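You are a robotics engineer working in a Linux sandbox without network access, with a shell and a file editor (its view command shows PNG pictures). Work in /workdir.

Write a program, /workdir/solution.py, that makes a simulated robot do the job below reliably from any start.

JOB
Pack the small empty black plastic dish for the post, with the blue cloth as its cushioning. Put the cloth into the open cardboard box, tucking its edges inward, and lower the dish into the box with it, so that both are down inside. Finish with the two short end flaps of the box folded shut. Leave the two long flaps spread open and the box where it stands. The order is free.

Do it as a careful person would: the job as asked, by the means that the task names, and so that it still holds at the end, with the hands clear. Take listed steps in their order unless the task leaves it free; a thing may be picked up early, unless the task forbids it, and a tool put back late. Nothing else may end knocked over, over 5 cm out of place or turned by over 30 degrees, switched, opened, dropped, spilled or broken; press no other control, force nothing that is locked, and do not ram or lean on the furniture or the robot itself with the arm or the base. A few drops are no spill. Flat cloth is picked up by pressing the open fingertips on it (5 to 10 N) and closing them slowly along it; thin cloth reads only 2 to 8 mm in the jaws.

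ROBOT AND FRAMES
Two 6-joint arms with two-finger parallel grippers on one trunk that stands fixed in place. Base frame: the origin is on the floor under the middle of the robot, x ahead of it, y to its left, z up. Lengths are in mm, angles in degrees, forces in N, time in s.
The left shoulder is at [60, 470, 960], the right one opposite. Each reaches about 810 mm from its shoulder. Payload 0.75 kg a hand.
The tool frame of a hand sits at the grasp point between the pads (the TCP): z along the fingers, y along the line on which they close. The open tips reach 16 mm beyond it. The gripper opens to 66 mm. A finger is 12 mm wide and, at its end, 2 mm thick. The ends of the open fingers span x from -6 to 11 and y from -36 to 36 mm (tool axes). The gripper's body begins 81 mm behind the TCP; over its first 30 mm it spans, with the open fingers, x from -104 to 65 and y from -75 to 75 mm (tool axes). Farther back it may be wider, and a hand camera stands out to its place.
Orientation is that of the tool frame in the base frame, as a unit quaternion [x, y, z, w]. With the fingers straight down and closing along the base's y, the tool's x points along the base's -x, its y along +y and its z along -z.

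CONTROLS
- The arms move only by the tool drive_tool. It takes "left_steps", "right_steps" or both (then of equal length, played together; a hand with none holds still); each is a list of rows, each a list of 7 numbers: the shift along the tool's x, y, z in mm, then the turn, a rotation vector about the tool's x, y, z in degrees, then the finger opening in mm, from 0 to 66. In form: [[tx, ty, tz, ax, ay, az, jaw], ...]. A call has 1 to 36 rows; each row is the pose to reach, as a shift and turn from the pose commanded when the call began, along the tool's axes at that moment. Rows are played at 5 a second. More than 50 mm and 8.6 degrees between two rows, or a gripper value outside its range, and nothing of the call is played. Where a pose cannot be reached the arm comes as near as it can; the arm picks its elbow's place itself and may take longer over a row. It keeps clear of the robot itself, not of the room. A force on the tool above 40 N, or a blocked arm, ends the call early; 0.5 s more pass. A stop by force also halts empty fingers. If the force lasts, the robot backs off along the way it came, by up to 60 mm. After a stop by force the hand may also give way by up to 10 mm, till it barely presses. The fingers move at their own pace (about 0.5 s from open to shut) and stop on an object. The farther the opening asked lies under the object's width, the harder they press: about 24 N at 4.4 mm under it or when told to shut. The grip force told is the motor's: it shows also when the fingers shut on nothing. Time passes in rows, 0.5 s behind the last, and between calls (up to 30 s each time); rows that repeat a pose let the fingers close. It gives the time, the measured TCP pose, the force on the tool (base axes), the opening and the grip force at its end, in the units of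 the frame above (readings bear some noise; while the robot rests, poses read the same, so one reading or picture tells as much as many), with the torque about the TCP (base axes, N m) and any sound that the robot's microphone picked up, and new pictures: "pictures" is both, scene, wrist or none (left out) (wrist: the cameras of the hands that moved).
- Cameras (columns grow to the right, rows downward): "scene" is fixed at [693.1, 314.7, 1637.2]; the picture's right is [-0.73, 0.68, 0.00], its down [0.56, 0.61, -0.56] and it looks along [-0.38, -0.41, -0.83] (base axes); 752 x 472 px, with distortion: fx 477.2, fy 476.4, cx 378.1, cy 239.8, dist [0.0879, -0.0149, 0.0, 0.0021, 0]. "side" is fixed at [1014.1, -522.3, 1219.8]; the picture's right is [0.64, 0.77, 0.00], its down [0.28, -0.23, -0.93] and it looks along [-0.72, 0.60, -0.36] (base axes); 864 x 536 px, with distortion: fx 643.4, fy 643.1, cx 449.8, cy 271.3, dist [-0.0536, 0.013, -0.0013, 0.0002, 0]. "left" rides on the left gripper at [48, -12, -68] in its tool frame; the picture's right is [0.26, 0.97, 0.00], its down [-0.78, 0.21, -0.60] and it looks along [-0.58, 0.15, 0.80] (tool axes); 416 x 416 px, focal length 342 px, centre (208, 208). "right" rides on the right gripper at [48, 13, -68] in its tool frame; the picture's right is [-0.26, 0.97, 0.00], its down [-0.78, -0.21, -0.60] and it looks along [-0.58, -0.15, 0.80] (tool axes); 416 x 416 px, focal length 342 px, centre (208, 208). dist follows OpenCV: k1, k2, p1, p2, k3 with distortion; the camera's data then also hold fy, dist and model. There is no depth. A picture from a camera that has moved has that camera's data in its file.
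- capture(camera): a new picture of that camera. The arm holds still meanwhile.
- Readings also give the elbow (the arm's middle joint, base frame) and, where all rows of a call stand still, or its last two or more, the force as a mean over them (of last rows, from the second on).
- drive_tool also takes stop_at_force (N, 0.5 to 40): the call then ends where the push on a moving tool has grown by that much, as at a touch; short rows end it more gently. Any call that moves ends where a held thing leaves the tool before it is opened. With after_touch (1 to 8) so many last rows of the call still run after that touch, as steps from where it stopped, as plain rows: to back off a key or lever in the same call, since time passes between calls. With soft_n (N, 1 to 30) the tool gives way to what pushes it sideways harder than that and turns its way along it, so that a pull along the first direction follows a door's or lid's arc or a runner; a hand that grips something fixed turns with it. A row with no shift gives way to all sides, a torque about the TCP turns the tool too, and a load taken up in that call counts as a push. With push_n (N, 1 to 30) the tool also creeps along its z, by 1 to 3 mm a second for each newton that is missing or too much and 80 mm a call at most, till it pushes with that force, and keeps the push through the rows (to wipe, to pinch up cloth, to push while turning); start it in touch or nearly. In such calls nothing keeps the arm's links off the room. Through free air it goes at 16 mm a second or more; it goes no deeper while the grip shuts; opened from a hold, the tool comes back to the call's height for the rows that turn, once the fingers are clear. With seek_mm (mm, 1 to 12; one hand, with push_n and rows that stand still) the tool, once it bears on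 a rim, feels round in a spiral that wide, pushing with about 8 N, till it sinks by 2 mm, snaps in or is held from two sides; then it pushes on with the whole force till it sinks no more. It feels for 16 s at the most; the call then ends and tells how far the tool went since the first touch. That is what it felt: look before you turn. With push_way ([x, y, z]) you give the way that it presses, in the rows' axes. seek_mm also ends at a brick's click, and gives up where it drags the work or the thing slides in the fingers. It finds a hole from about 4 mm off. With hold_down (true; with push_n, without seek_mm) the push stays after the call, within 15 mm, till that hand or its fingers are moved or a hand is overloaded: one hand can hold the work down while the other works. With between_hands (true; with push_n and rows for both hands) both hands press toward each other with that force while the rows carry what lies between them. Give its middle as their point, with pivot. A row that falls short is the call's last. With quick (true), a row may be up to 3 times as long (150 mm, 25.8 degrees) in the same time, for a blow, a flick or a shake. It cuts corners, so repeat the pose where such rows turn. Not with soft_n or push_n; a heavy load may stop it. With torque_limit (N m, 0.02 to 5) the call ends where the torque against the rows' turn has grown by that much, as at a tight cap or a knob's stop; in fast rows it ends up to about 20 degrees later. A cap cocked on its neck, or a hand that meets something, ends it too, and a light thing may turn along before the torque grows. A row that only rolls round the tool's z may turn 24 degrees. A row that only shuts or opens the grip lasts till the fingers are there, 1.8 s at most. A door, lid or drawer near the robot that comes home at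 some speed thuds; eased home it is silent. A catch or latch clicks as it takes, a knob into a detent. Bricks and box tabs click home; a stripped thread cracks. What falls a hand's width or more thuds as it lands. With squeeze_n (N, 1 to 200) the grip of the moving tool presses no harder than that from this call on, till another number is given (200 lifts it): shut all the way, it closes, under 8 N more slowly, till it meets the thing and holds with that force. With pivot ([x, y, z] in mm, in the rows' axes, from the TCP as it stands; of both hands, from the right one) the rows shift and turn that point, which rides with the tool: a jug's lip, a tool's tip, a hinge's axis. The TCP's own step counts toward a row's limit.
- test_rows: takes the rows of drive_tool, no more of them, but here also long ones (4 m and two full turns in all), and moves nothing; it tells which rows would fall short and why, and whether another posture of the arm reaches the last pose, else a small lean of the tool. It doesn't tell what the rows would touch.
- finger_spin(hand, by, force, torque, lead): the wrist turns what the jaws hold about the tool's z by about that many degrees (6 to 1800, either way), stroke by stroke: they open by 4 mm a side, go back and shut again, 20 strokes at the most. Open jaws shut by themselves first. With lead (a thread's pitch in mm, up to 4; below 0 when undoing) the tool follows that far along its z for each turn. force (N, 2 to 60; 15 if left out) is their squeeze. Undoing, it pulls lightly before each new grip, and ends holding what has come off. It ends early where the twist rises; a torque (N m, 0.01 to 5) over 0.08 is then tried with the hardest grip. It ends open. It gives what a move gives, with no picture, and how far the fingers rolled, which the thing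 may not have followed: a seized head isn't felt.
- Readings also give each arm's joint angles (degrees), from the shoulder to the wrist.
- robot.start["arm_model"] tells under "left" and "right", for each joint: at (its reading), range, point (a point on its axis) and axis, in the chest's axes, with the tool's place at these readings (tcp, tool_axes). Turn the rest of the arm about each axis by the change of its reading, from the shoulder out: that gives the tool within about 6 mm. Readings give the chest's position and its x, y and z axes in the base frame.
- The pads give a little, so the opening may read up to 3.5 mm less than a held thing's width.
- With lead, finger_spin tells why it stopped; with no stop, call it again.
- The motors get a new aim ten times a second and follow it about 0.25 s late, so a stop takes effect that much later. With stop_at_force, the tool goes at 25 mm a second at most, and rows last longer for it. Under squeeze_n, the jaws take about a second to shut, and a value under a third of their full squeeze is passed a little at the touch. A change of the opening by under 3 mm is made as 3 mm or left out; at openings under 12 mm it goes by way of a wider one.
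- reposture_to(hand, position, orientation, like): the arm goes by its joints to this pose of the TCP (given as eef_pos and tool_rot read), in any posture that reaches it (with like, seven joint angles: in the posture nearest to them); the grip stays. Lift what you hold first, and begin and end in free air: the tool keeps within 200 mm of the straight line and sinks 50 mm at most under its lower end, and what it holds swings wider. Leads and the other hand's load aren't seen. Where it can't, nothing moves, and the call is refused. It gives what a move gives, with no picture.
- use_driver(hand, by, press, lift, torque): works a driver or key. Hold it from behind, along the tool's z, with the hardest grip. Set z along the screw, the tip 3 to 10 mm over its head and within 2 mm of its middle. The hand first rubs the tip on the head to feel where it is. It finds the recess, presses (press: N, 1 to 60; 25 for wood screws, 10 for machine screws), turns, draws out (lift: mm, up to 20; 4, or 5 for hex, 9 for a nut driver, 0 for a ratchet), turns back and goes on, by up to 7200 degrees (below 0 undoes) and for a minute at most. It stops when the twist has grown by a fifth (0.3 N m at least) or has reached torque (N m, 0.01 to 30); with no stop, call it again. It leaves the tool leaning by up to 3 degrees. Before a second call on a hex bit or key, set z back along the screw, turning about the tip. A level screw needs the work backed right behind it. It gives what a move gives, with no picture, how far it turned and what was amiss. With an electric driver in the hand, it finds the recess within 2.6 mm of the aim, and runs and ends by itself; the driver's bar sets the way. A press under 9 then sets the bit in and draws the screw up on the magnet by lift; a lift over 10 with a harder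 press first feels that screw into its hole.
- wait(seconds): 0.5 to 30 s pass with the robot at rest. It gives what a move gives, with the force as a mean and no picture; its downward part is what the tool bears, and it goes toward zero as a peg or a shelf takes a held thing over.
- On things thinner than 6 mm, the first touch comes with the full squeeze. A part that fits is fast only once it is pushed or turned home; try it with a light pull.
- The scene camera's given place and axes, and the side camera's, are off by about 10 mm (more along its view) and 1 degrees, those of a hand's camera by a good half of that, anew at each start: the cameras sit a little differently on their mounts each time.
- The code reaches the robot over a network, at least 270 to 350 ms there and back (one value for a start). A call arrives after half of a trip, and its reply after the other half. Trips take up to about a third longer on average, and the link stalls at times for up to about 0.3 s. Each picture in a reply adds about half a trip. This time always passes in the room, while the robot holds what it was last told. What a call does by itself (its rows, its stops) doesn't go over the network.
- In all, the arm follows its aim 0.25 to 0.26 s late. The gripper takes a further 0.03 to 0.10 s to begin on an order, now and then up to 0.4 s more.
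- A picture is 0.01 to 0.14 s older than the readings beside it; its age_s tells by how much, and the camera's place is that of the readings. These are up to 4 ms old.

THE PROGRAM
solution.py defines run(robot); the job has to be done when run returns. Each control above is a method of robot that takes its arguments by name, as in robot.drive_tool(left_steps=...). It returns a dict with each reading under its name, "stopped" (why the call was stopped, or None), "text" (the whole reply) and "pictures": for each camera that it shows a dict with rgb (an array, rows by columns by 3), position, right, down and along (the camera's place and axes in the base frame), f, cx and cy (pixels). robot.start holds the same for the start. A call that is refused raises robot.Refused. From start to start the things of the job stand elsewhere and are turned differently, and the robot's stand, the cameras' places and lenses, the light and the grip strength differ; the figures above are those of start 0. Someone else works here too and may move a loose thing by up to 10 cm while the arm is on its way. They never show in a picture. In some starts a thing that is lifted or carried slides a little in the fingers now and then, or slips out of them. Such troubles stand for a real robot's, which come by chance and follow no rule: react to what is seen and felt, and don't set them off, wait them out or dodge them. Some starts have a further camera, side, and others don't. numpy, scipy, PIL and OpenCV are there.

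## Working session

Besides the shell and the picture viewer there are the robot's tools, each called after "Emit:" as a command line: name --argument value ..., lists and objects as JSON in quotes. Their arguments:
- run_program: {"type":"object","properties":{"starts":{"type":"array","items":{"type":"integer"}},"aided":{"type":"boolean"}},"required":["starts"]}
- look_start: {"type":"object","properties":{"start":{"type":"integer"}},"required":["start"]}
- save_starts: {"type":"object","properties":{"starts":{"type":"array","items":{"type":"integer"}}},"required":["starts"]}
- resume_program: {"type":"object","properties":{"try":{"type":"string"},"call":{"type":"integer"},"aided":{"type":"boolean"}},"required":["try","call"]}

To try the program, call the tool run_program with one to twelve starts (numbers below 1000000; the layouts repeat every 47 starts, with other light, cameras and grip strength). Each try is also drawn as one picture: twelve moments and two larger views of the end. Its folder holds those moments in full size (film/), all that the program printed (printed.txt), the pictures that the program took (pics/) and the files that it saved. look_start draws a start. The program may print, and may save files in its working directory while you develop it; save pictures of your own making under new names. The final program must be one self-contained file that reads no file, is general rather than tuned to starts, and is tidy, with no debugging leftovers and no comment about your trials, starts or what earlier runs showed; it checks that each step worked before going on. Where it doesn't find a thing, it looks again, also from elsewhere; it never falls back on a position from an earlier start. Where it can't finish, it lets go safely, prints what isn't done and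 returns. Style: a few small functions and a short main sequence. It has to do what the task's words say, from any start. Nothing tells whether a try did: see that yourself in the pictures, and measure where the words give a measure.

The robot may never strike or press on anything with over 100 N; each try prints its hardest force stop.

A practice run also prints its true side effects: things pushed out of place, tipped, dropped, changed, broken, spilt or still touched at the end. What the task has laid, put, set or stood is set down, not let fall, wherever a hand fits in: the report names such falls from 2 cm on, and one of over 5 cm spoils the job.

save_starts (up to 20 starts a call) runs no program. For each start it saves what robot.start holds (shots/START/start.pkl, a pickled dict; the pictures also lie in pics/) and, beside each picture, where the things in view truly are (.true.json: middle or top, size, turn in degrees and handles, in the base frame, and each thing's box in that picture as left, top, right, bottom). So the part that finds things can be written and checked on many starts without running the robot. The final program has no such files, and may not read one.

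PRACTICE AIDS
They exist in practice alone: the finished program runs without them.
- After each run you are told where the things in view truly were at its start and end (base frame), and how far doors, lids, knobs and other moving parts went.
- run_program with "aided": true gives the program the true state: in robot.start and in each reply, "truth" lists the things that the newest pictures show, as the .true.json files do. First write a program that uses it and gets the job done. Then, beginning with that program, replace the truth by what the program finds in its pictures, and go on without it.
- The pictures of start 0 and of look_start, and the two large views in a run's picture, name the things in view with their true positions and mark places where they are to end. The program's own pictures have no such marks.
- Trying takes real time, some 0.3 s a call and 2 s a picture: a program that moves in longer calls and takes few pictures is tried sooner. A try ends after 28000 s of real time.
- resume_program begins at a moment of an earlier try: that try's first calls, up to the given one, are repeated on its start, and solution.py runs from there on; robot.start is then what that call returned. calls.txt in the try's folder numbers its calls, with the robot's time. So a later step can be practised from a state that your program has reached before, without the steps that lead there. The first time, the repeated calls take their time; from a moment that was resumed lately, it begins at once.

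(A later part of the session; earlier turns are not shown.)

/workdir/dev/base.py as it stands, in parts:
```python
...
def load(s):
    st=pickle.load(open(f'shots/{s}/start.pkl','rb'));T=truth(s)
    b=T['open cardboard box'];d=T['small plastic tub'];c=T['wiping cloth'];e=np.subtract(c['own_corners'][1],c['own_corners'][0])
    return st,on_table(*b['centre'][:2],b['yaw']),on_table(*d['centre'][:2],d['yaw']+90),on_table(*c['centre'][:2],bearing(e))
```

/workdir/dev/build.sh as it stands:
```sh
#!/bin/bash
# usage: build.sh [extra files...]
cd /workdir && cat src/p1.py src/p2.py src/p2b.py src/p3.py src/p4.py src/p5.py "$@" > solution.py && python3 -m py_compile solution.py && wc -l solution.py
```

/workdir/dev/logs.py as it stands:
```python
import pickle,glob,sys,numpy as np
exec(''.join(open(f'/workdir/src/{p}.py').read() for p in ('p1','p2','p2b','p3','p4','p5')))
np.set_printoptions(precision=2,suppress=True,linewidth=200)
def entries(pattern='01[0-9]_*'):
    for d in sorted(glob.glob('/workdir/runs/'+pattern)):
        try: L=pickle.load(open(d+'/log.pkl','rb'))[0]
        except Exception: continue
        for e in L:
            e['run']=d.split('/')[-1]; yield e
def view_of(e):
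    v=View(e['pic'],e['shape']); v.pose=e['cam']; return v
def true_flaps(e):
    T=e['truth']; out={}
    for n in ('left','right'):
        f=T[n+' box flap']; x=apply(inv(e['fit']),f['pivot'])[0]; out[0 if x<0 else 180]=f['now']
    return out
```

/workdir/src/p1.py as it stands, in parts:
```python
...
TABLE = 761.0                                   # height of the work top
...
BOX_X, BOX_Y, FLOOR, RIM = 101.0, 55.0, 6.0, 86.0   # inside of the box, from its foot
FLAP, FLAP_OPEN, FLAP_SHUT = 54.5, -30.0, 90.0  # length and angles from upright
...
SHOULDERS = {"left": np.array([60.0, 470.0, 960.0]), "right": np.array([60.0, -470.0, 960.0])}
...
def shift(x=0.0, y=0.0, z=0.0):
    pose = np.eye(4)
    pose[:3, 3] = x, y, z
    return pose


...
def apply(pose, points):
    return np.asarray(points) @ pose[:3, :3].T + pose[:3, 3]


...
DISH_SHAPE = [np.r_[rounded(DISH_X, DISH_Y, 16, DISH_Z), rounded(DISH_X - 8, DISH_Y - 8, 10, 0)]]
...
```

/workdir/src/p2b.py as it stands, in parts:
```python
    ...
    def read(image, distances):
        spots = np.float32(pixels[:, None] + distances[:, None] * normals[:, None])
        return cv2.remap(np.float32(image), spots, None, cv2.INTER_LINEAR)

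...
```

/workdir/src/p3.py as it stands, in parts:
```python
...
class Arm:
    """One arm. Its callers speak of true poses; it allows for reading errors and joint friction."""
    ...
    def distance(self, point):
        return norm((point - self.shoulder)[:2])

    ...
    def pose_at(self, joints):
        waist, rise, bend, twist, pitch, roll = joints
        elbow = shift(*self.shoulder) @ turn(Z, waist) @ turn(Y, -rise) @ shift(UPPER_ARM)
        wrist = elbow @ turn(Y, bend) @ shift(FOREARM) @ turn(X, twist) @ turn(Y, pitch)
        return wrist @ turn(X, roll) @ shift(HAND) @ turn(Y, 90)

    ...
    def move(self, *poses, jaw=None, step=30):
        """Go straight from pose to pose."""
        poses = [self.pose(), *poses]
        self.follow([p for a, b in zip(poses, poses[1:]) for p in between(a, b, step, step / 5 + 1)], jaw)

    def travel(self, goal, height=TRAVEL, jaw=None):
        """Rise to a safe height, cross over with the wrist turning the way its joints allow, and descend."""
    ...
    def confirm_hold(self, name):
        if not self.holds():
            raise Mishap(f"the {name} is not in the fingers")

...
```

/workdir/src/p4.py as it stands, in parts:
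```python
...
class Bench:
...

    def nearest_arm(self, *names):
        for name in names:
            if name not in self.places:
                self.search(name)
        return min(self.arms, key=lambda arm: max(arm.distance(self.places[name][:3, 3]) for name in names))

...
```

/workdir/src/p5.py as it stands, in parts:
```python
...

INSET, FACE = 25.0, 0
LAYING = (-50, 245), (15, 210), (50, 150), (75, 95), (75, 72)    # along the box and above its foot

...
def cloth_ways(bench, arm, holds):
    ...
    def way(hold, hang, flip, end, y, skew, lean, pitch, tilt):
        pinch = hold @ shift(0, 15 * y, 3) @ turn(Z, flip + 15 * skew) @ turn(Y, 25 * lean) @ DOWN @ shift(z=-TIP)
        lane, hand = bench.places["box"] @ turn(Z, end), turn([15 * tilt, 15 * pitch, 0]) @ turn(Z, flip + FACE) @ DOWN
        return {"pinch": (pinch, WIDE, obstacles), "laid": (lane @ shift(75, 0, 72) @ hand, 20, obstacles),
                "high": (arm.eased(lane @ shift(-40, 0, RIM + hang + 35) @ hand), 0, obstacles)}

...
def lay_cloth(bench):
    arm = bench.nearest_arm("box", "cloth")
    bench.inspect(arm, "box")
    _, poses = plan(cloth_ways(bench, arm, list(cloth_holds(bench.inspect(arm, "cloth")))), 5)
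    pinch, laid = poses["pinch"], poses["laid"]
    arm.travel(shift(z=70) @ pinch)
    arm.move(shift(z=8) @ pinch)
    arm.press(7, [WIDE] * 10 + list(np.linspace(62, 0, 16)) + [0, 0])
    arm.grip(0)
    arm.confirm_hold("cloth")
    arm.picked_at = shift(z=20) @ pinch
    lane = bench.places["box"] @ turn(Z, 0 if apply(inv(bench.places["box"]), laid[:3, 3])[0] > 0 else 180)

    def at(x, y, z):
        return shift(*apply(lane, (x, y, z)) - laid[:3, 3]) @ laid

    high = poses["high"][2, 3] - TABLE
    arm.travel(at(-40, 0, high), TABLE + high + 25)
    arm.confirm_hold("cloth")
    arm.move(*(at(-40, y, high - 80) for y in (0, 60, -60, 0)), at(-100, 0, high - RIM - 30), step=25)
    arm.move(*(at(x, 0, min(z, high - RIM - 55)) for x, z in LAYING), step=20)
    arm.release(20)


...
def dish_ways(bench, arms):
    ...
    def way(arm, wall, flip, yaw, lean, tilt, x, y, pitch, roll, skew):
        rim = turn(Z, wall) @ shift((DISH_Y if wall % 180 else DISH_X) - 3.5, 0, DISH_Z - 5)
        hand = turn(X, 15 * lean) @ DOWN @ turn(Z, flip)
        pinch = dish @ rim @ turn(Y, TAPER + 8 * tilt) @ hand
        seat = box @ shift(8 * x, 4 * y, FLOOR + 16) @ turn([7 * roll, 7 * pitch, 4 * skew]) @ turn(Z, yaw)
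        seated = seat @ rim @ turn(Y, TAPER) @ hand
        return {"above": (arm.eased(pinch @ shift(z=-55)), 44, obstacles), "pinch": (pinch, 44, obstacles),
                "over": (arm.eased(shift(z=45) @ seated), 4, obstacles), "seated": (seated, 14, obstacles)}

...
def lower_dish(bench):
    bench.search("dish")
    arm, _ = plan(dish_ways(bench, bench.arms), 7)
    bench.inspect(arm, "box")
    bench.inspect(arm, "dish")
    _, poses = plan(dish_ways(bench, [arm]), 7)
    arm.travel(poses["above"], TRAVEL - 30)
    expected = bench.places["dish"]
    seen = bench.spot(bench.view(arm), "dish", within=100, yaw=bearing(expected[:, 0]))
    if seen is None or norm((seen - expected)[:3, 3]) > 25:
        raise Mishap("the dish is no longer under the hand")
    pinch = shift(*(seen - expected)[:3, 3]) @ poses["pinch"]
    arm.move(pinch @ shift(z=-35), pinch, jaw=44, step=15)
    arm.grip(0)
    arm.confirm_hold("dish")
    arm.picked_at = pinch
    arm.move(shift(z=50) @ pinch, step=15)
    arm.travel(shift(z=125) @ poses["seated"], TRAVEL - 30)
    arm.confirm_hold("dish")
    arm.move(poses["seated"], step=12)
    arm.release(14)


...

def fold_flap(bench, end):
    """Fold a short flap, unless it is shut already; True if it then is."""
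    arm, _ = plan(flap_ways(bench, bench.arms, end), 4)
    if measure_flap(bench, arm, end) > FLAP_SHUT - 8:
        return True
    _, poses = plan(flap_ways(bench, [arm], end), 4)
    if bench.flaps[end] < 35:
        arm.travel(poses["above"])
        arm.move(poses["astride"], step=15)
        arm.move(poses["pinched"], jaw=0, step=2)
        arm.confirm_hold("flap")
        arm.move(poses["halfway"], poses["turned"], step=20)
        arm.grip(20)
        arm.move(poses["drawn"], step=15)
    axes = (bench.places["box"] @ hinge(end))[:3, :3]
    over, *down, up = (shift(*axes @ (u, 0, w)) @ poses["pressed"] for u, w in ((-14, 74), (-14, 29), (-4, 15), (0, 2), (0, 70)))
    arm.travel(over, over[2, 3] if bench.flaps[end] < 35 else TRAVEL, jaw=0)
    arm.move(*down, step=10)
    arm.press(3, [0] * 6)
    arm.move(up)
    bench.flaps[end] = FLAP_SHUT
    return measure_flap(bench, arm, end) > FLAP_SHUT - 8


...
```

View /workdir/dev/m.png

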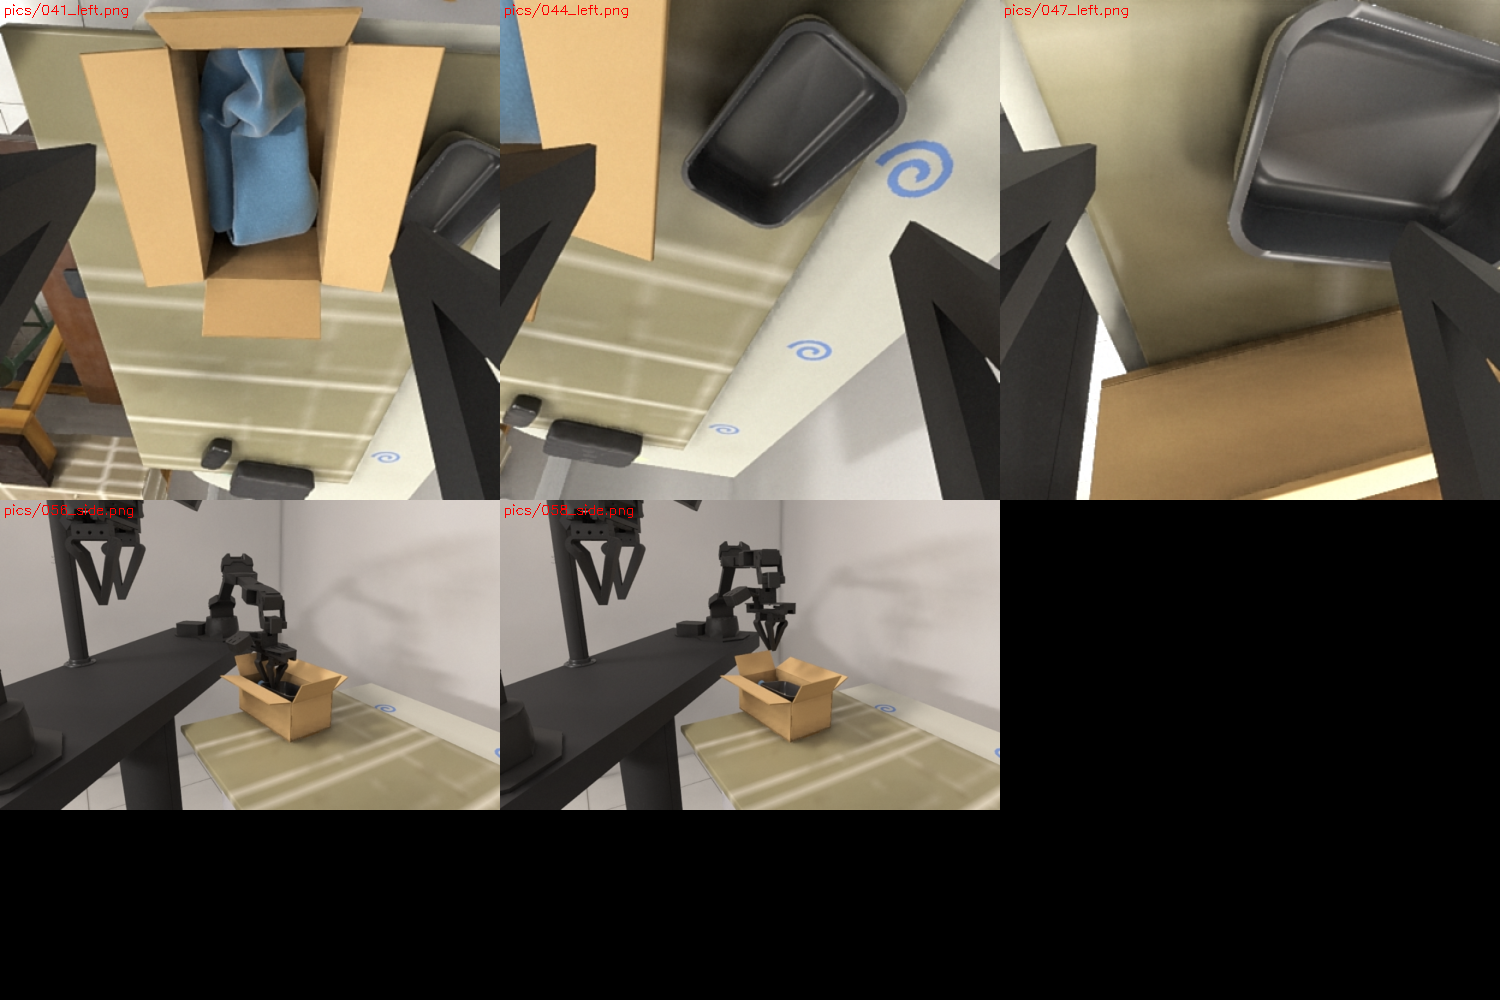

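```bash
cd /workdir/dev && cat > t14.py <<'E'
from logs import *
import matplotlib; matplotlib.use('Agg')
import matplotlib.pyplot as plt
fig,ax=plt.subplots(4,6,figsize=(18,10))
class R: pass
for i,d in enumerate(sorted(glob.glob('/workdir/runs/013_*'))):
    J=pickle.load(open(d+'/log.pkl','rb'))[1]
    for side,w,cmd,rd,aim,lead in J:
        if w[0] in('press',) or abs(rd-aim).max()>6: continue
        a=Arm.__new__(Arm); a.shoulder=SHOULDERS[side]; dist=a.distance(a.pose_at(rd)[:3,3])
        c='r' if side=='left' else 'b'; m='x' if 'fold_flap' in w[:2] else '.'
        A=ax[(i//6)*2,i%6]; A.plot(dist,(cmd-rd)[1],c+m); A.plot(dist,lead[1],'g_',ms=4); A.set_title(d[-7:]+' rise'); A.set_ylim(-1,4.5)
        A=ax[(i//6)*2+1,i%6]; A.plot(dist,(cmd-rd)[2],c+m); A.plot(dist,lead[2],'g_',ms=4); A.set_ylim(-2,1)
plt.tight_layout(); plt.savefig('m.png',dpi=80)
E
python3 t14.py
```

```text
Traceback (most recent call last):
  File "/workdir/dev/t14.py", line 2, in <module>
    import matplotlib; matplotlib.use('Agg')
    ^^^^^^^^^^^^^^^^^
ModuleNotFoundError: No module named 'matplotlib'
```

View /workdir/dev/m.png

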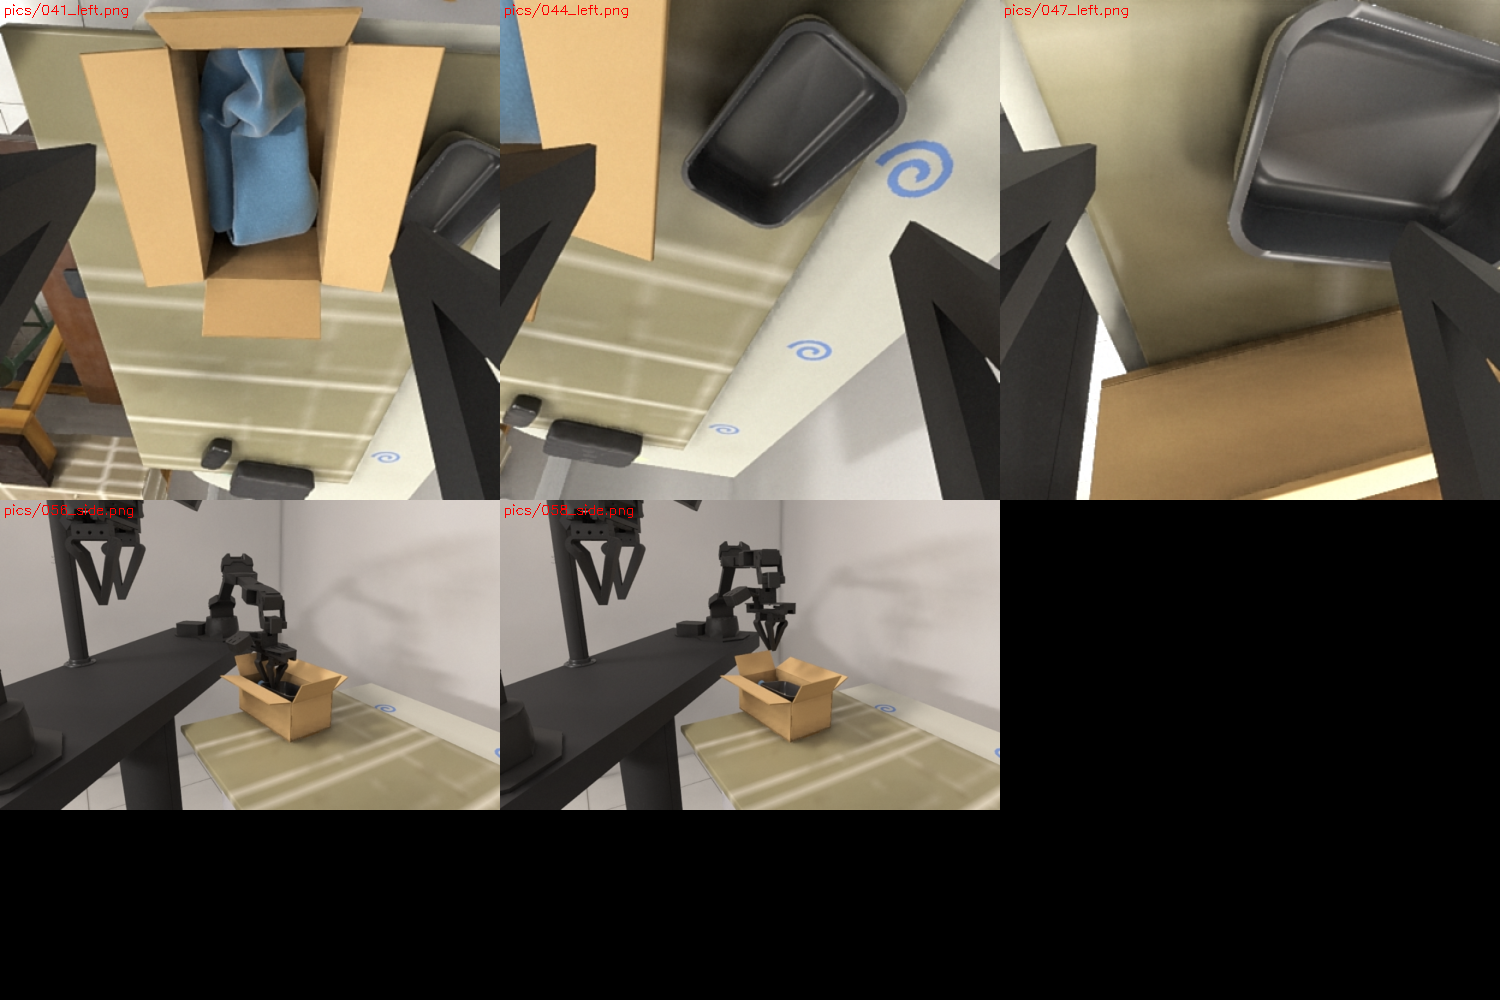

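```bash
cd /workdir/dev && cat > t14.py <<'E'
from logs import *
for d in sorted(glob.glob('/workdir/runs/013_*')):
    J=pickle.load(open(d+'/log.pkl','rb'))[1]
    out=[]
    for k,(side,w,cmd,rd,aim,lead) in enumerate(J):
        if w[:2]==['move','fold_flap'] and J[k+1][1][0] in('move','grip') and J[k-1][1][0]=='move':
            a=Arm.__new__(Arm); a.shoulder=SHOULDERS[side]; e=(a.pose_at(rd)-a.pose_at(aim))[:3,3]
            out.append(f"{side[0]}{a.distance(a.pose_at(rd)[:3,3]):.0f} ez{e[2]:.0f} dj{(rd-aim)[:3].round(1)} ld{lead[1]:.1f},{lead[2]:.1f}")
    print(d[-7:],' | '.join(out))
# friction level when saturated
for d in sorted(glob.glob('/workdir/runs/013_*')):
    J=pickle.load(open(d+'/log.pkl','rb'))[1]; up=[];dn=[];eu=[];ed=[]
    for side,w,cmd,rd,aim,lead in J:
        if w[0] not in('move','travel') or abs(rd-aim).max()>6: continue
        a=Arm.__new__(Arm); a.shoulder=SHOULDERS[side]; dist=a.distance(a.pose_at(rd)[:3,3])
        if lead[1]>0.0048*dist: up.append((rd-aim)[1])
        if lead[1]<0.26: dn.append((rd-aim)[1])
        if lead[2]>0.19: eu.append((rd-aim)[2])
        if lead[2]<-0.89: ed.append((rd-aim)[2])
    print(d[-7:],*['%5.2f±%.2f(%d)'%(np.mean(v),np.std(v),len(v)) for v in (up,dn,eu,ed)])
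E
python3 t14.py
```

```text
_start1 l489 ez1 dj[ 0.3 -0.3 -0.6] ld0.2,-0.9 | l505 ez0 dj[ 0.1  0.  -0.5] ld0.2,-0.9 | r479 ez-1 dj[-0.2 -0.3 -0.4] ld0.2,-0.9 | r495 ez3 dj[-0.2 -0.1 -1.3] ld0.2,-0.9
start11 l612 ez3 dj[-0.   0.9  1.2] ld3.0,0.2 | l607 ez10 dj[-0.2  1.1  0. ] ld1.3,0.2 | l569 ez-2 dj[ 0.1 -0.1  0.3] ld0.2,-0.9 | l575 ez7 dj[-0.3  0.3 -0.7] ld0.2,-0.9
start12 l618 ez3 dj[-0.1 -0.1 -0.8] ld3.0,0.2 | l609 ez5 dj[-0.1  0.3 -0.4] ld3.0,0.2 | l455 ez0 dj[0.2 0.2 0.4] ld0.2,-0.9 | l472 ez-2 dj[0.1 0.5 1.1] ld0.2,-0.9
start14 l628 ez14 dj[-0.1  1.  -0.5] ld3.1,0.2 | l618 ez16 dj[-0.2  1.4 -0.2] ld2.3,0.2 | l578 ez0 dj[ 0.2 -0.  -0.1] ld0.2,-0.9 | l583 ez-1 dj[ 0.2 -0.2 -0.7] ld0.2,-0.9
start21 r326 ez2 dj[-0.3  0.  -0.2] ld0.2,-0.9 | r360 ez7 dj[-0.4  0.9 -0.6] ld0.2,-0.9 | r525 ez0 dj[0.  0.3 0.5] ld2.6,0.2 | r504 ez3 dj[ 0.1  0.3 -0.1] ld2.5,0.2
start24 l667 ez-7 dj[-0.3 -0.8 -0.5] ld3.3,0.2 | l663 ez-6 dj[-0.2 -0.6 -0.1] ld3.3,0.2 | l537 ez1 dj[ 0.2 -0.2 -0.4] ld0.2,-0.9 | l551 ez5 dj[ 0.  -0.1 -1.3] ld0.2,-0.9
start26 r574 ez-2 dj[-0.2  0.3  0.9] ld2.8,0.2 | r560 ez-1 dj[-0.3 -0.   0. ] ld2.7,0.2 | r371 ez-1 dj[ 0.2 -0.2  0.1] ld0.2,-0.9 | r397 ez6 dj[ 0.   0.6 -0.4] ld0.2,-0.9
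_start3 r553 ez0 dj[-0.3 -0.  -0.2] ld2.7,0.2 | r554 ez1 dj[-0.3 -0.1 -0.8] ld0.2,-0.9 | r566 ez-4 dj[ 0.2 -0.3  0.2] ld2.8,0.2 | r562 ez4 dj[0.  0.6 0.3] ld0.2,0.2
start32 r362 ez1 dj[ 0.2  0.  -0.2] ld0.2,-0.9 | r385 ez1 dj[ 0.5  0.2 -0.3] ld0.2,-0.9 | r571 ez-3 dj[-0.1 -0.3  0. ] ld2.8,0.2 | r557 ez2 dj[-0.   0.2 -0.3] ld2.7,0.2
start38 l589 ez-0 dj[-0.2 -0.1 -0.2] ld2.9,0.2 | l577 ez-1 dj[-0.1 -0.1 -0.1] ld2.1,0.2 | l523 ez1 dj[-0.  -0.3 -0.7] ld0.2,-0.9 | l531 ez4 dj[-0.3 -0.6 -2.3] ld0.2,-0.9
_start4 r425 ez-0 dj[0.1 0.2 0.4] ld0.2,-0.9 | r442 ez0 dj[-0.   0.2  0.1] ld0.2,-0.9 | r595 ez4 dj[-0.1  0.2 -0.5] ld2.9,0.2 | r583 ez6 dj[-0.1  0.5 -0.3] ld2.8,0.2
start43 l642 ez1 dj[-0.2 -0.1 -0.3] ld3.1,0.2 | l637 ez-2 dj[-0.3  0.1  0.3] ld0.2,0.2 | l623 ez1 dj[ 0.2 -0.1 -0.6] ld3.1,0.2 | l626 ez10 dj[-0.1  0.7 -0.7] ld0.2,-0.9
_start1 -0.21±0.40(21) -0.06±0.53(24)  0.22±0.46(18) -0.32±0.97(23)
start11  0.04±0.41(20)  0.12±0.50(22)  0.26±0.68(20)  0.13±0.94(22)
start12 -0.07±0.29(22) -0.05±0.73(24)  0.12±0.56(24)  0.04±1.17(22)
start14  0.13±0.51(19) -0.10±0.62(26)  0.23±0.56(19) -0.12±0.86(28)
start21 -0.07±0.34(20)  0.16±0.31(22)  0.08±0.24(25)  0.12±0.67(16)
start24 -0.34±0.46(18) -0.13±0.46(20)  0.00±0.37(17) -0.09±0.77(21)
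start26 -0.26±0.49(21)  0.11±0.51(23)  0.22±0.47(20) -0.05±0.62(24)
_start3 -0.15±0.27(21)  0.18±0.30(23)  0.17±0.52(23)  0.02±0.54(20)
start32 -0.10±0.45(22)  0.15±0.40(23)  0.03±0.51(25)  0.08±0.82(22)
start38 -0.03±0.37(17) -0.05±0.47(21)  0.27±0.78(20) -0.06±1.06(18)
_start4  0.06±0.20(23)  0.06±0.31(22)  0.15±0.43(24)  0.16±0.58(19)
start43 -0.23±0.34(18)  0.14±0.46(27) -0.00±0.58(20)  0.04±0.86(25)
```

```bash
cd /workdir && python3 - <<'E'
p='src/p4.py'; s=open(p).read()
s=s.replace('''    def nearest_arm(self, *names):''','''    def out_from_under(self, points, margin):
        """The shortest shift that leaves a margin between these points and the box's flaps, seen from above."""
        box, exits = self.places["box"], []
        for (axis, size), sign in product(enumerate((BOX_X + FLAP, BOX_Y + FLAP)), (1, -1)):
            way = sign * box[:3, axis]
            exits.append(way * max(size + margin - np.min((points - box[:3, 3]) @ way), 0))
        return shift(*min(exits, key=norm))

    def nearest_arm(self, *names):''')
open(p,'w').write(s)
p='src/p5.py'; s=open(p).read()
s=s.replace('''INSET, FACE = 25.0, 0
''','''INSET, FACE, ENTRY, BACK, SEAT = 25.0, 0, -40, -70, 0
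''')
s=s.replace("lane @ shift(-40, 0, RIM + hang + 35)","lane @ shift(ENTRY, 0, RIM + hang + 35)")
s=s.replace('''    arm.travel(at(-40, 0, high), TABLE + high + 25)
    arm.confirm_hold("cloth")
    arm.move(*(at(-40, y, high - 80) for y in (0, 60, -60, 0)), at(-100, 0, high - RIM - 30), step=25)
''','''    arm.move(bench.out_from_under(pinch[:3, 3], 110) @ shift(z=80) @ pinch)
    arm.travel(at(ENTRY, 0, high), TABLE + high + 25)
    arm.confirm_hold("cloth")
    arm.move(*(at(ENTRY, y, high - 80) for y in (0, 60, -60, 0)), step=25)
    arm.move(at(BACK, 0, high - RIM - 30), step=25)
''')
s=s.replace('''    arm.move(shift(z=50) @ pinch, step=15)
''','''    aside = bench.out_from_under(apply(seen, DISH_SHAPE[0]), 20)
    arm.move(shift(z=20) @ pinch, aside @ shift(z=35) @ pinch, step=15)
''')
s=s.replace("seat = box @ shift(8 * x, 4 * y, FLOOR + 16)","seat = box @ shift(SEAT + 8 * x, 4 * y, FLOOR + 16)")
open(p,'w').write(s)
E
cat > dev/v2.py <<'E'

_SNAP = ("release", "lay_cloth")
STARTS = [0, 2, 5, 7, 9, 10, 13, 15, 16, 19, 3, 26]
VARS = [dict(FACE=180, ENTRY=0, BACK=-50), dict(FACE=180, ENTRY=-20, BACK=-85), dict(FACE=0, ENTRY=-30, BACK=-70)]
def _variant(n):
    V = VARS[STARTS.index(n) % len(VARS)]; globals().update(V)
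    print("start", n, V)
def fold_flaps(bench): pass
_cw = cloth_ways
def cloth_ways(*a):
    return _cw(*a)
E
dev/build.sh dev/key.py dev/v2.py dev/debug.py; cat dev/t4.py
```

```text
1007 solution.py
exec(open('dev/base.py').read().replace("load(s)","load(s)"))
exec(open('src/p3.py').read().split('# Planning')[1].replace("[1:]\n","\n"))
class R: pass
def desc(r,obs):
    c,arm,P=r
    return '%4.1f %s room%d str%d lean%d'%(c,arm.side[0],min(room(p,14,obs) for p in P.values()),max(arm.strain(p).max() for p in P.values()),max(np.degrees(np.arccos(-p[2,2])) for k,p in P.items() if k in('pinch','laid','seated','astride')))
for s in range(int(sys.argv[1]),int(sys.argv[2])):
    st,B,D,C=load(s);t0=time.time();r=R();r.start=st;b=Bench(r);b.places=dict(box=B,dish=D,cloth=C)
    holds=[(C@turn(Z,e)@shift(105),268) for e in (0,90,180,270)]
    res=[plan(cloth_ways(b,b.nearest_arm('cloth','box'),holds),5),plan(dish_ways(b,b.arms),7)]+[plan(flap_ways(b,b.arms,e),4) for e in (0,180)]
    if max(x[0] for x in res)>4: print(s,*[n+' '+desc(x,o)+' |' for n,x,o in zip('CDFF',res,(b.obstacles(),b.obstacles(),b.obstacles(0),b.obstacles(180))) if x[0]>4],'%.0fs'%(time.time()-t0))
```

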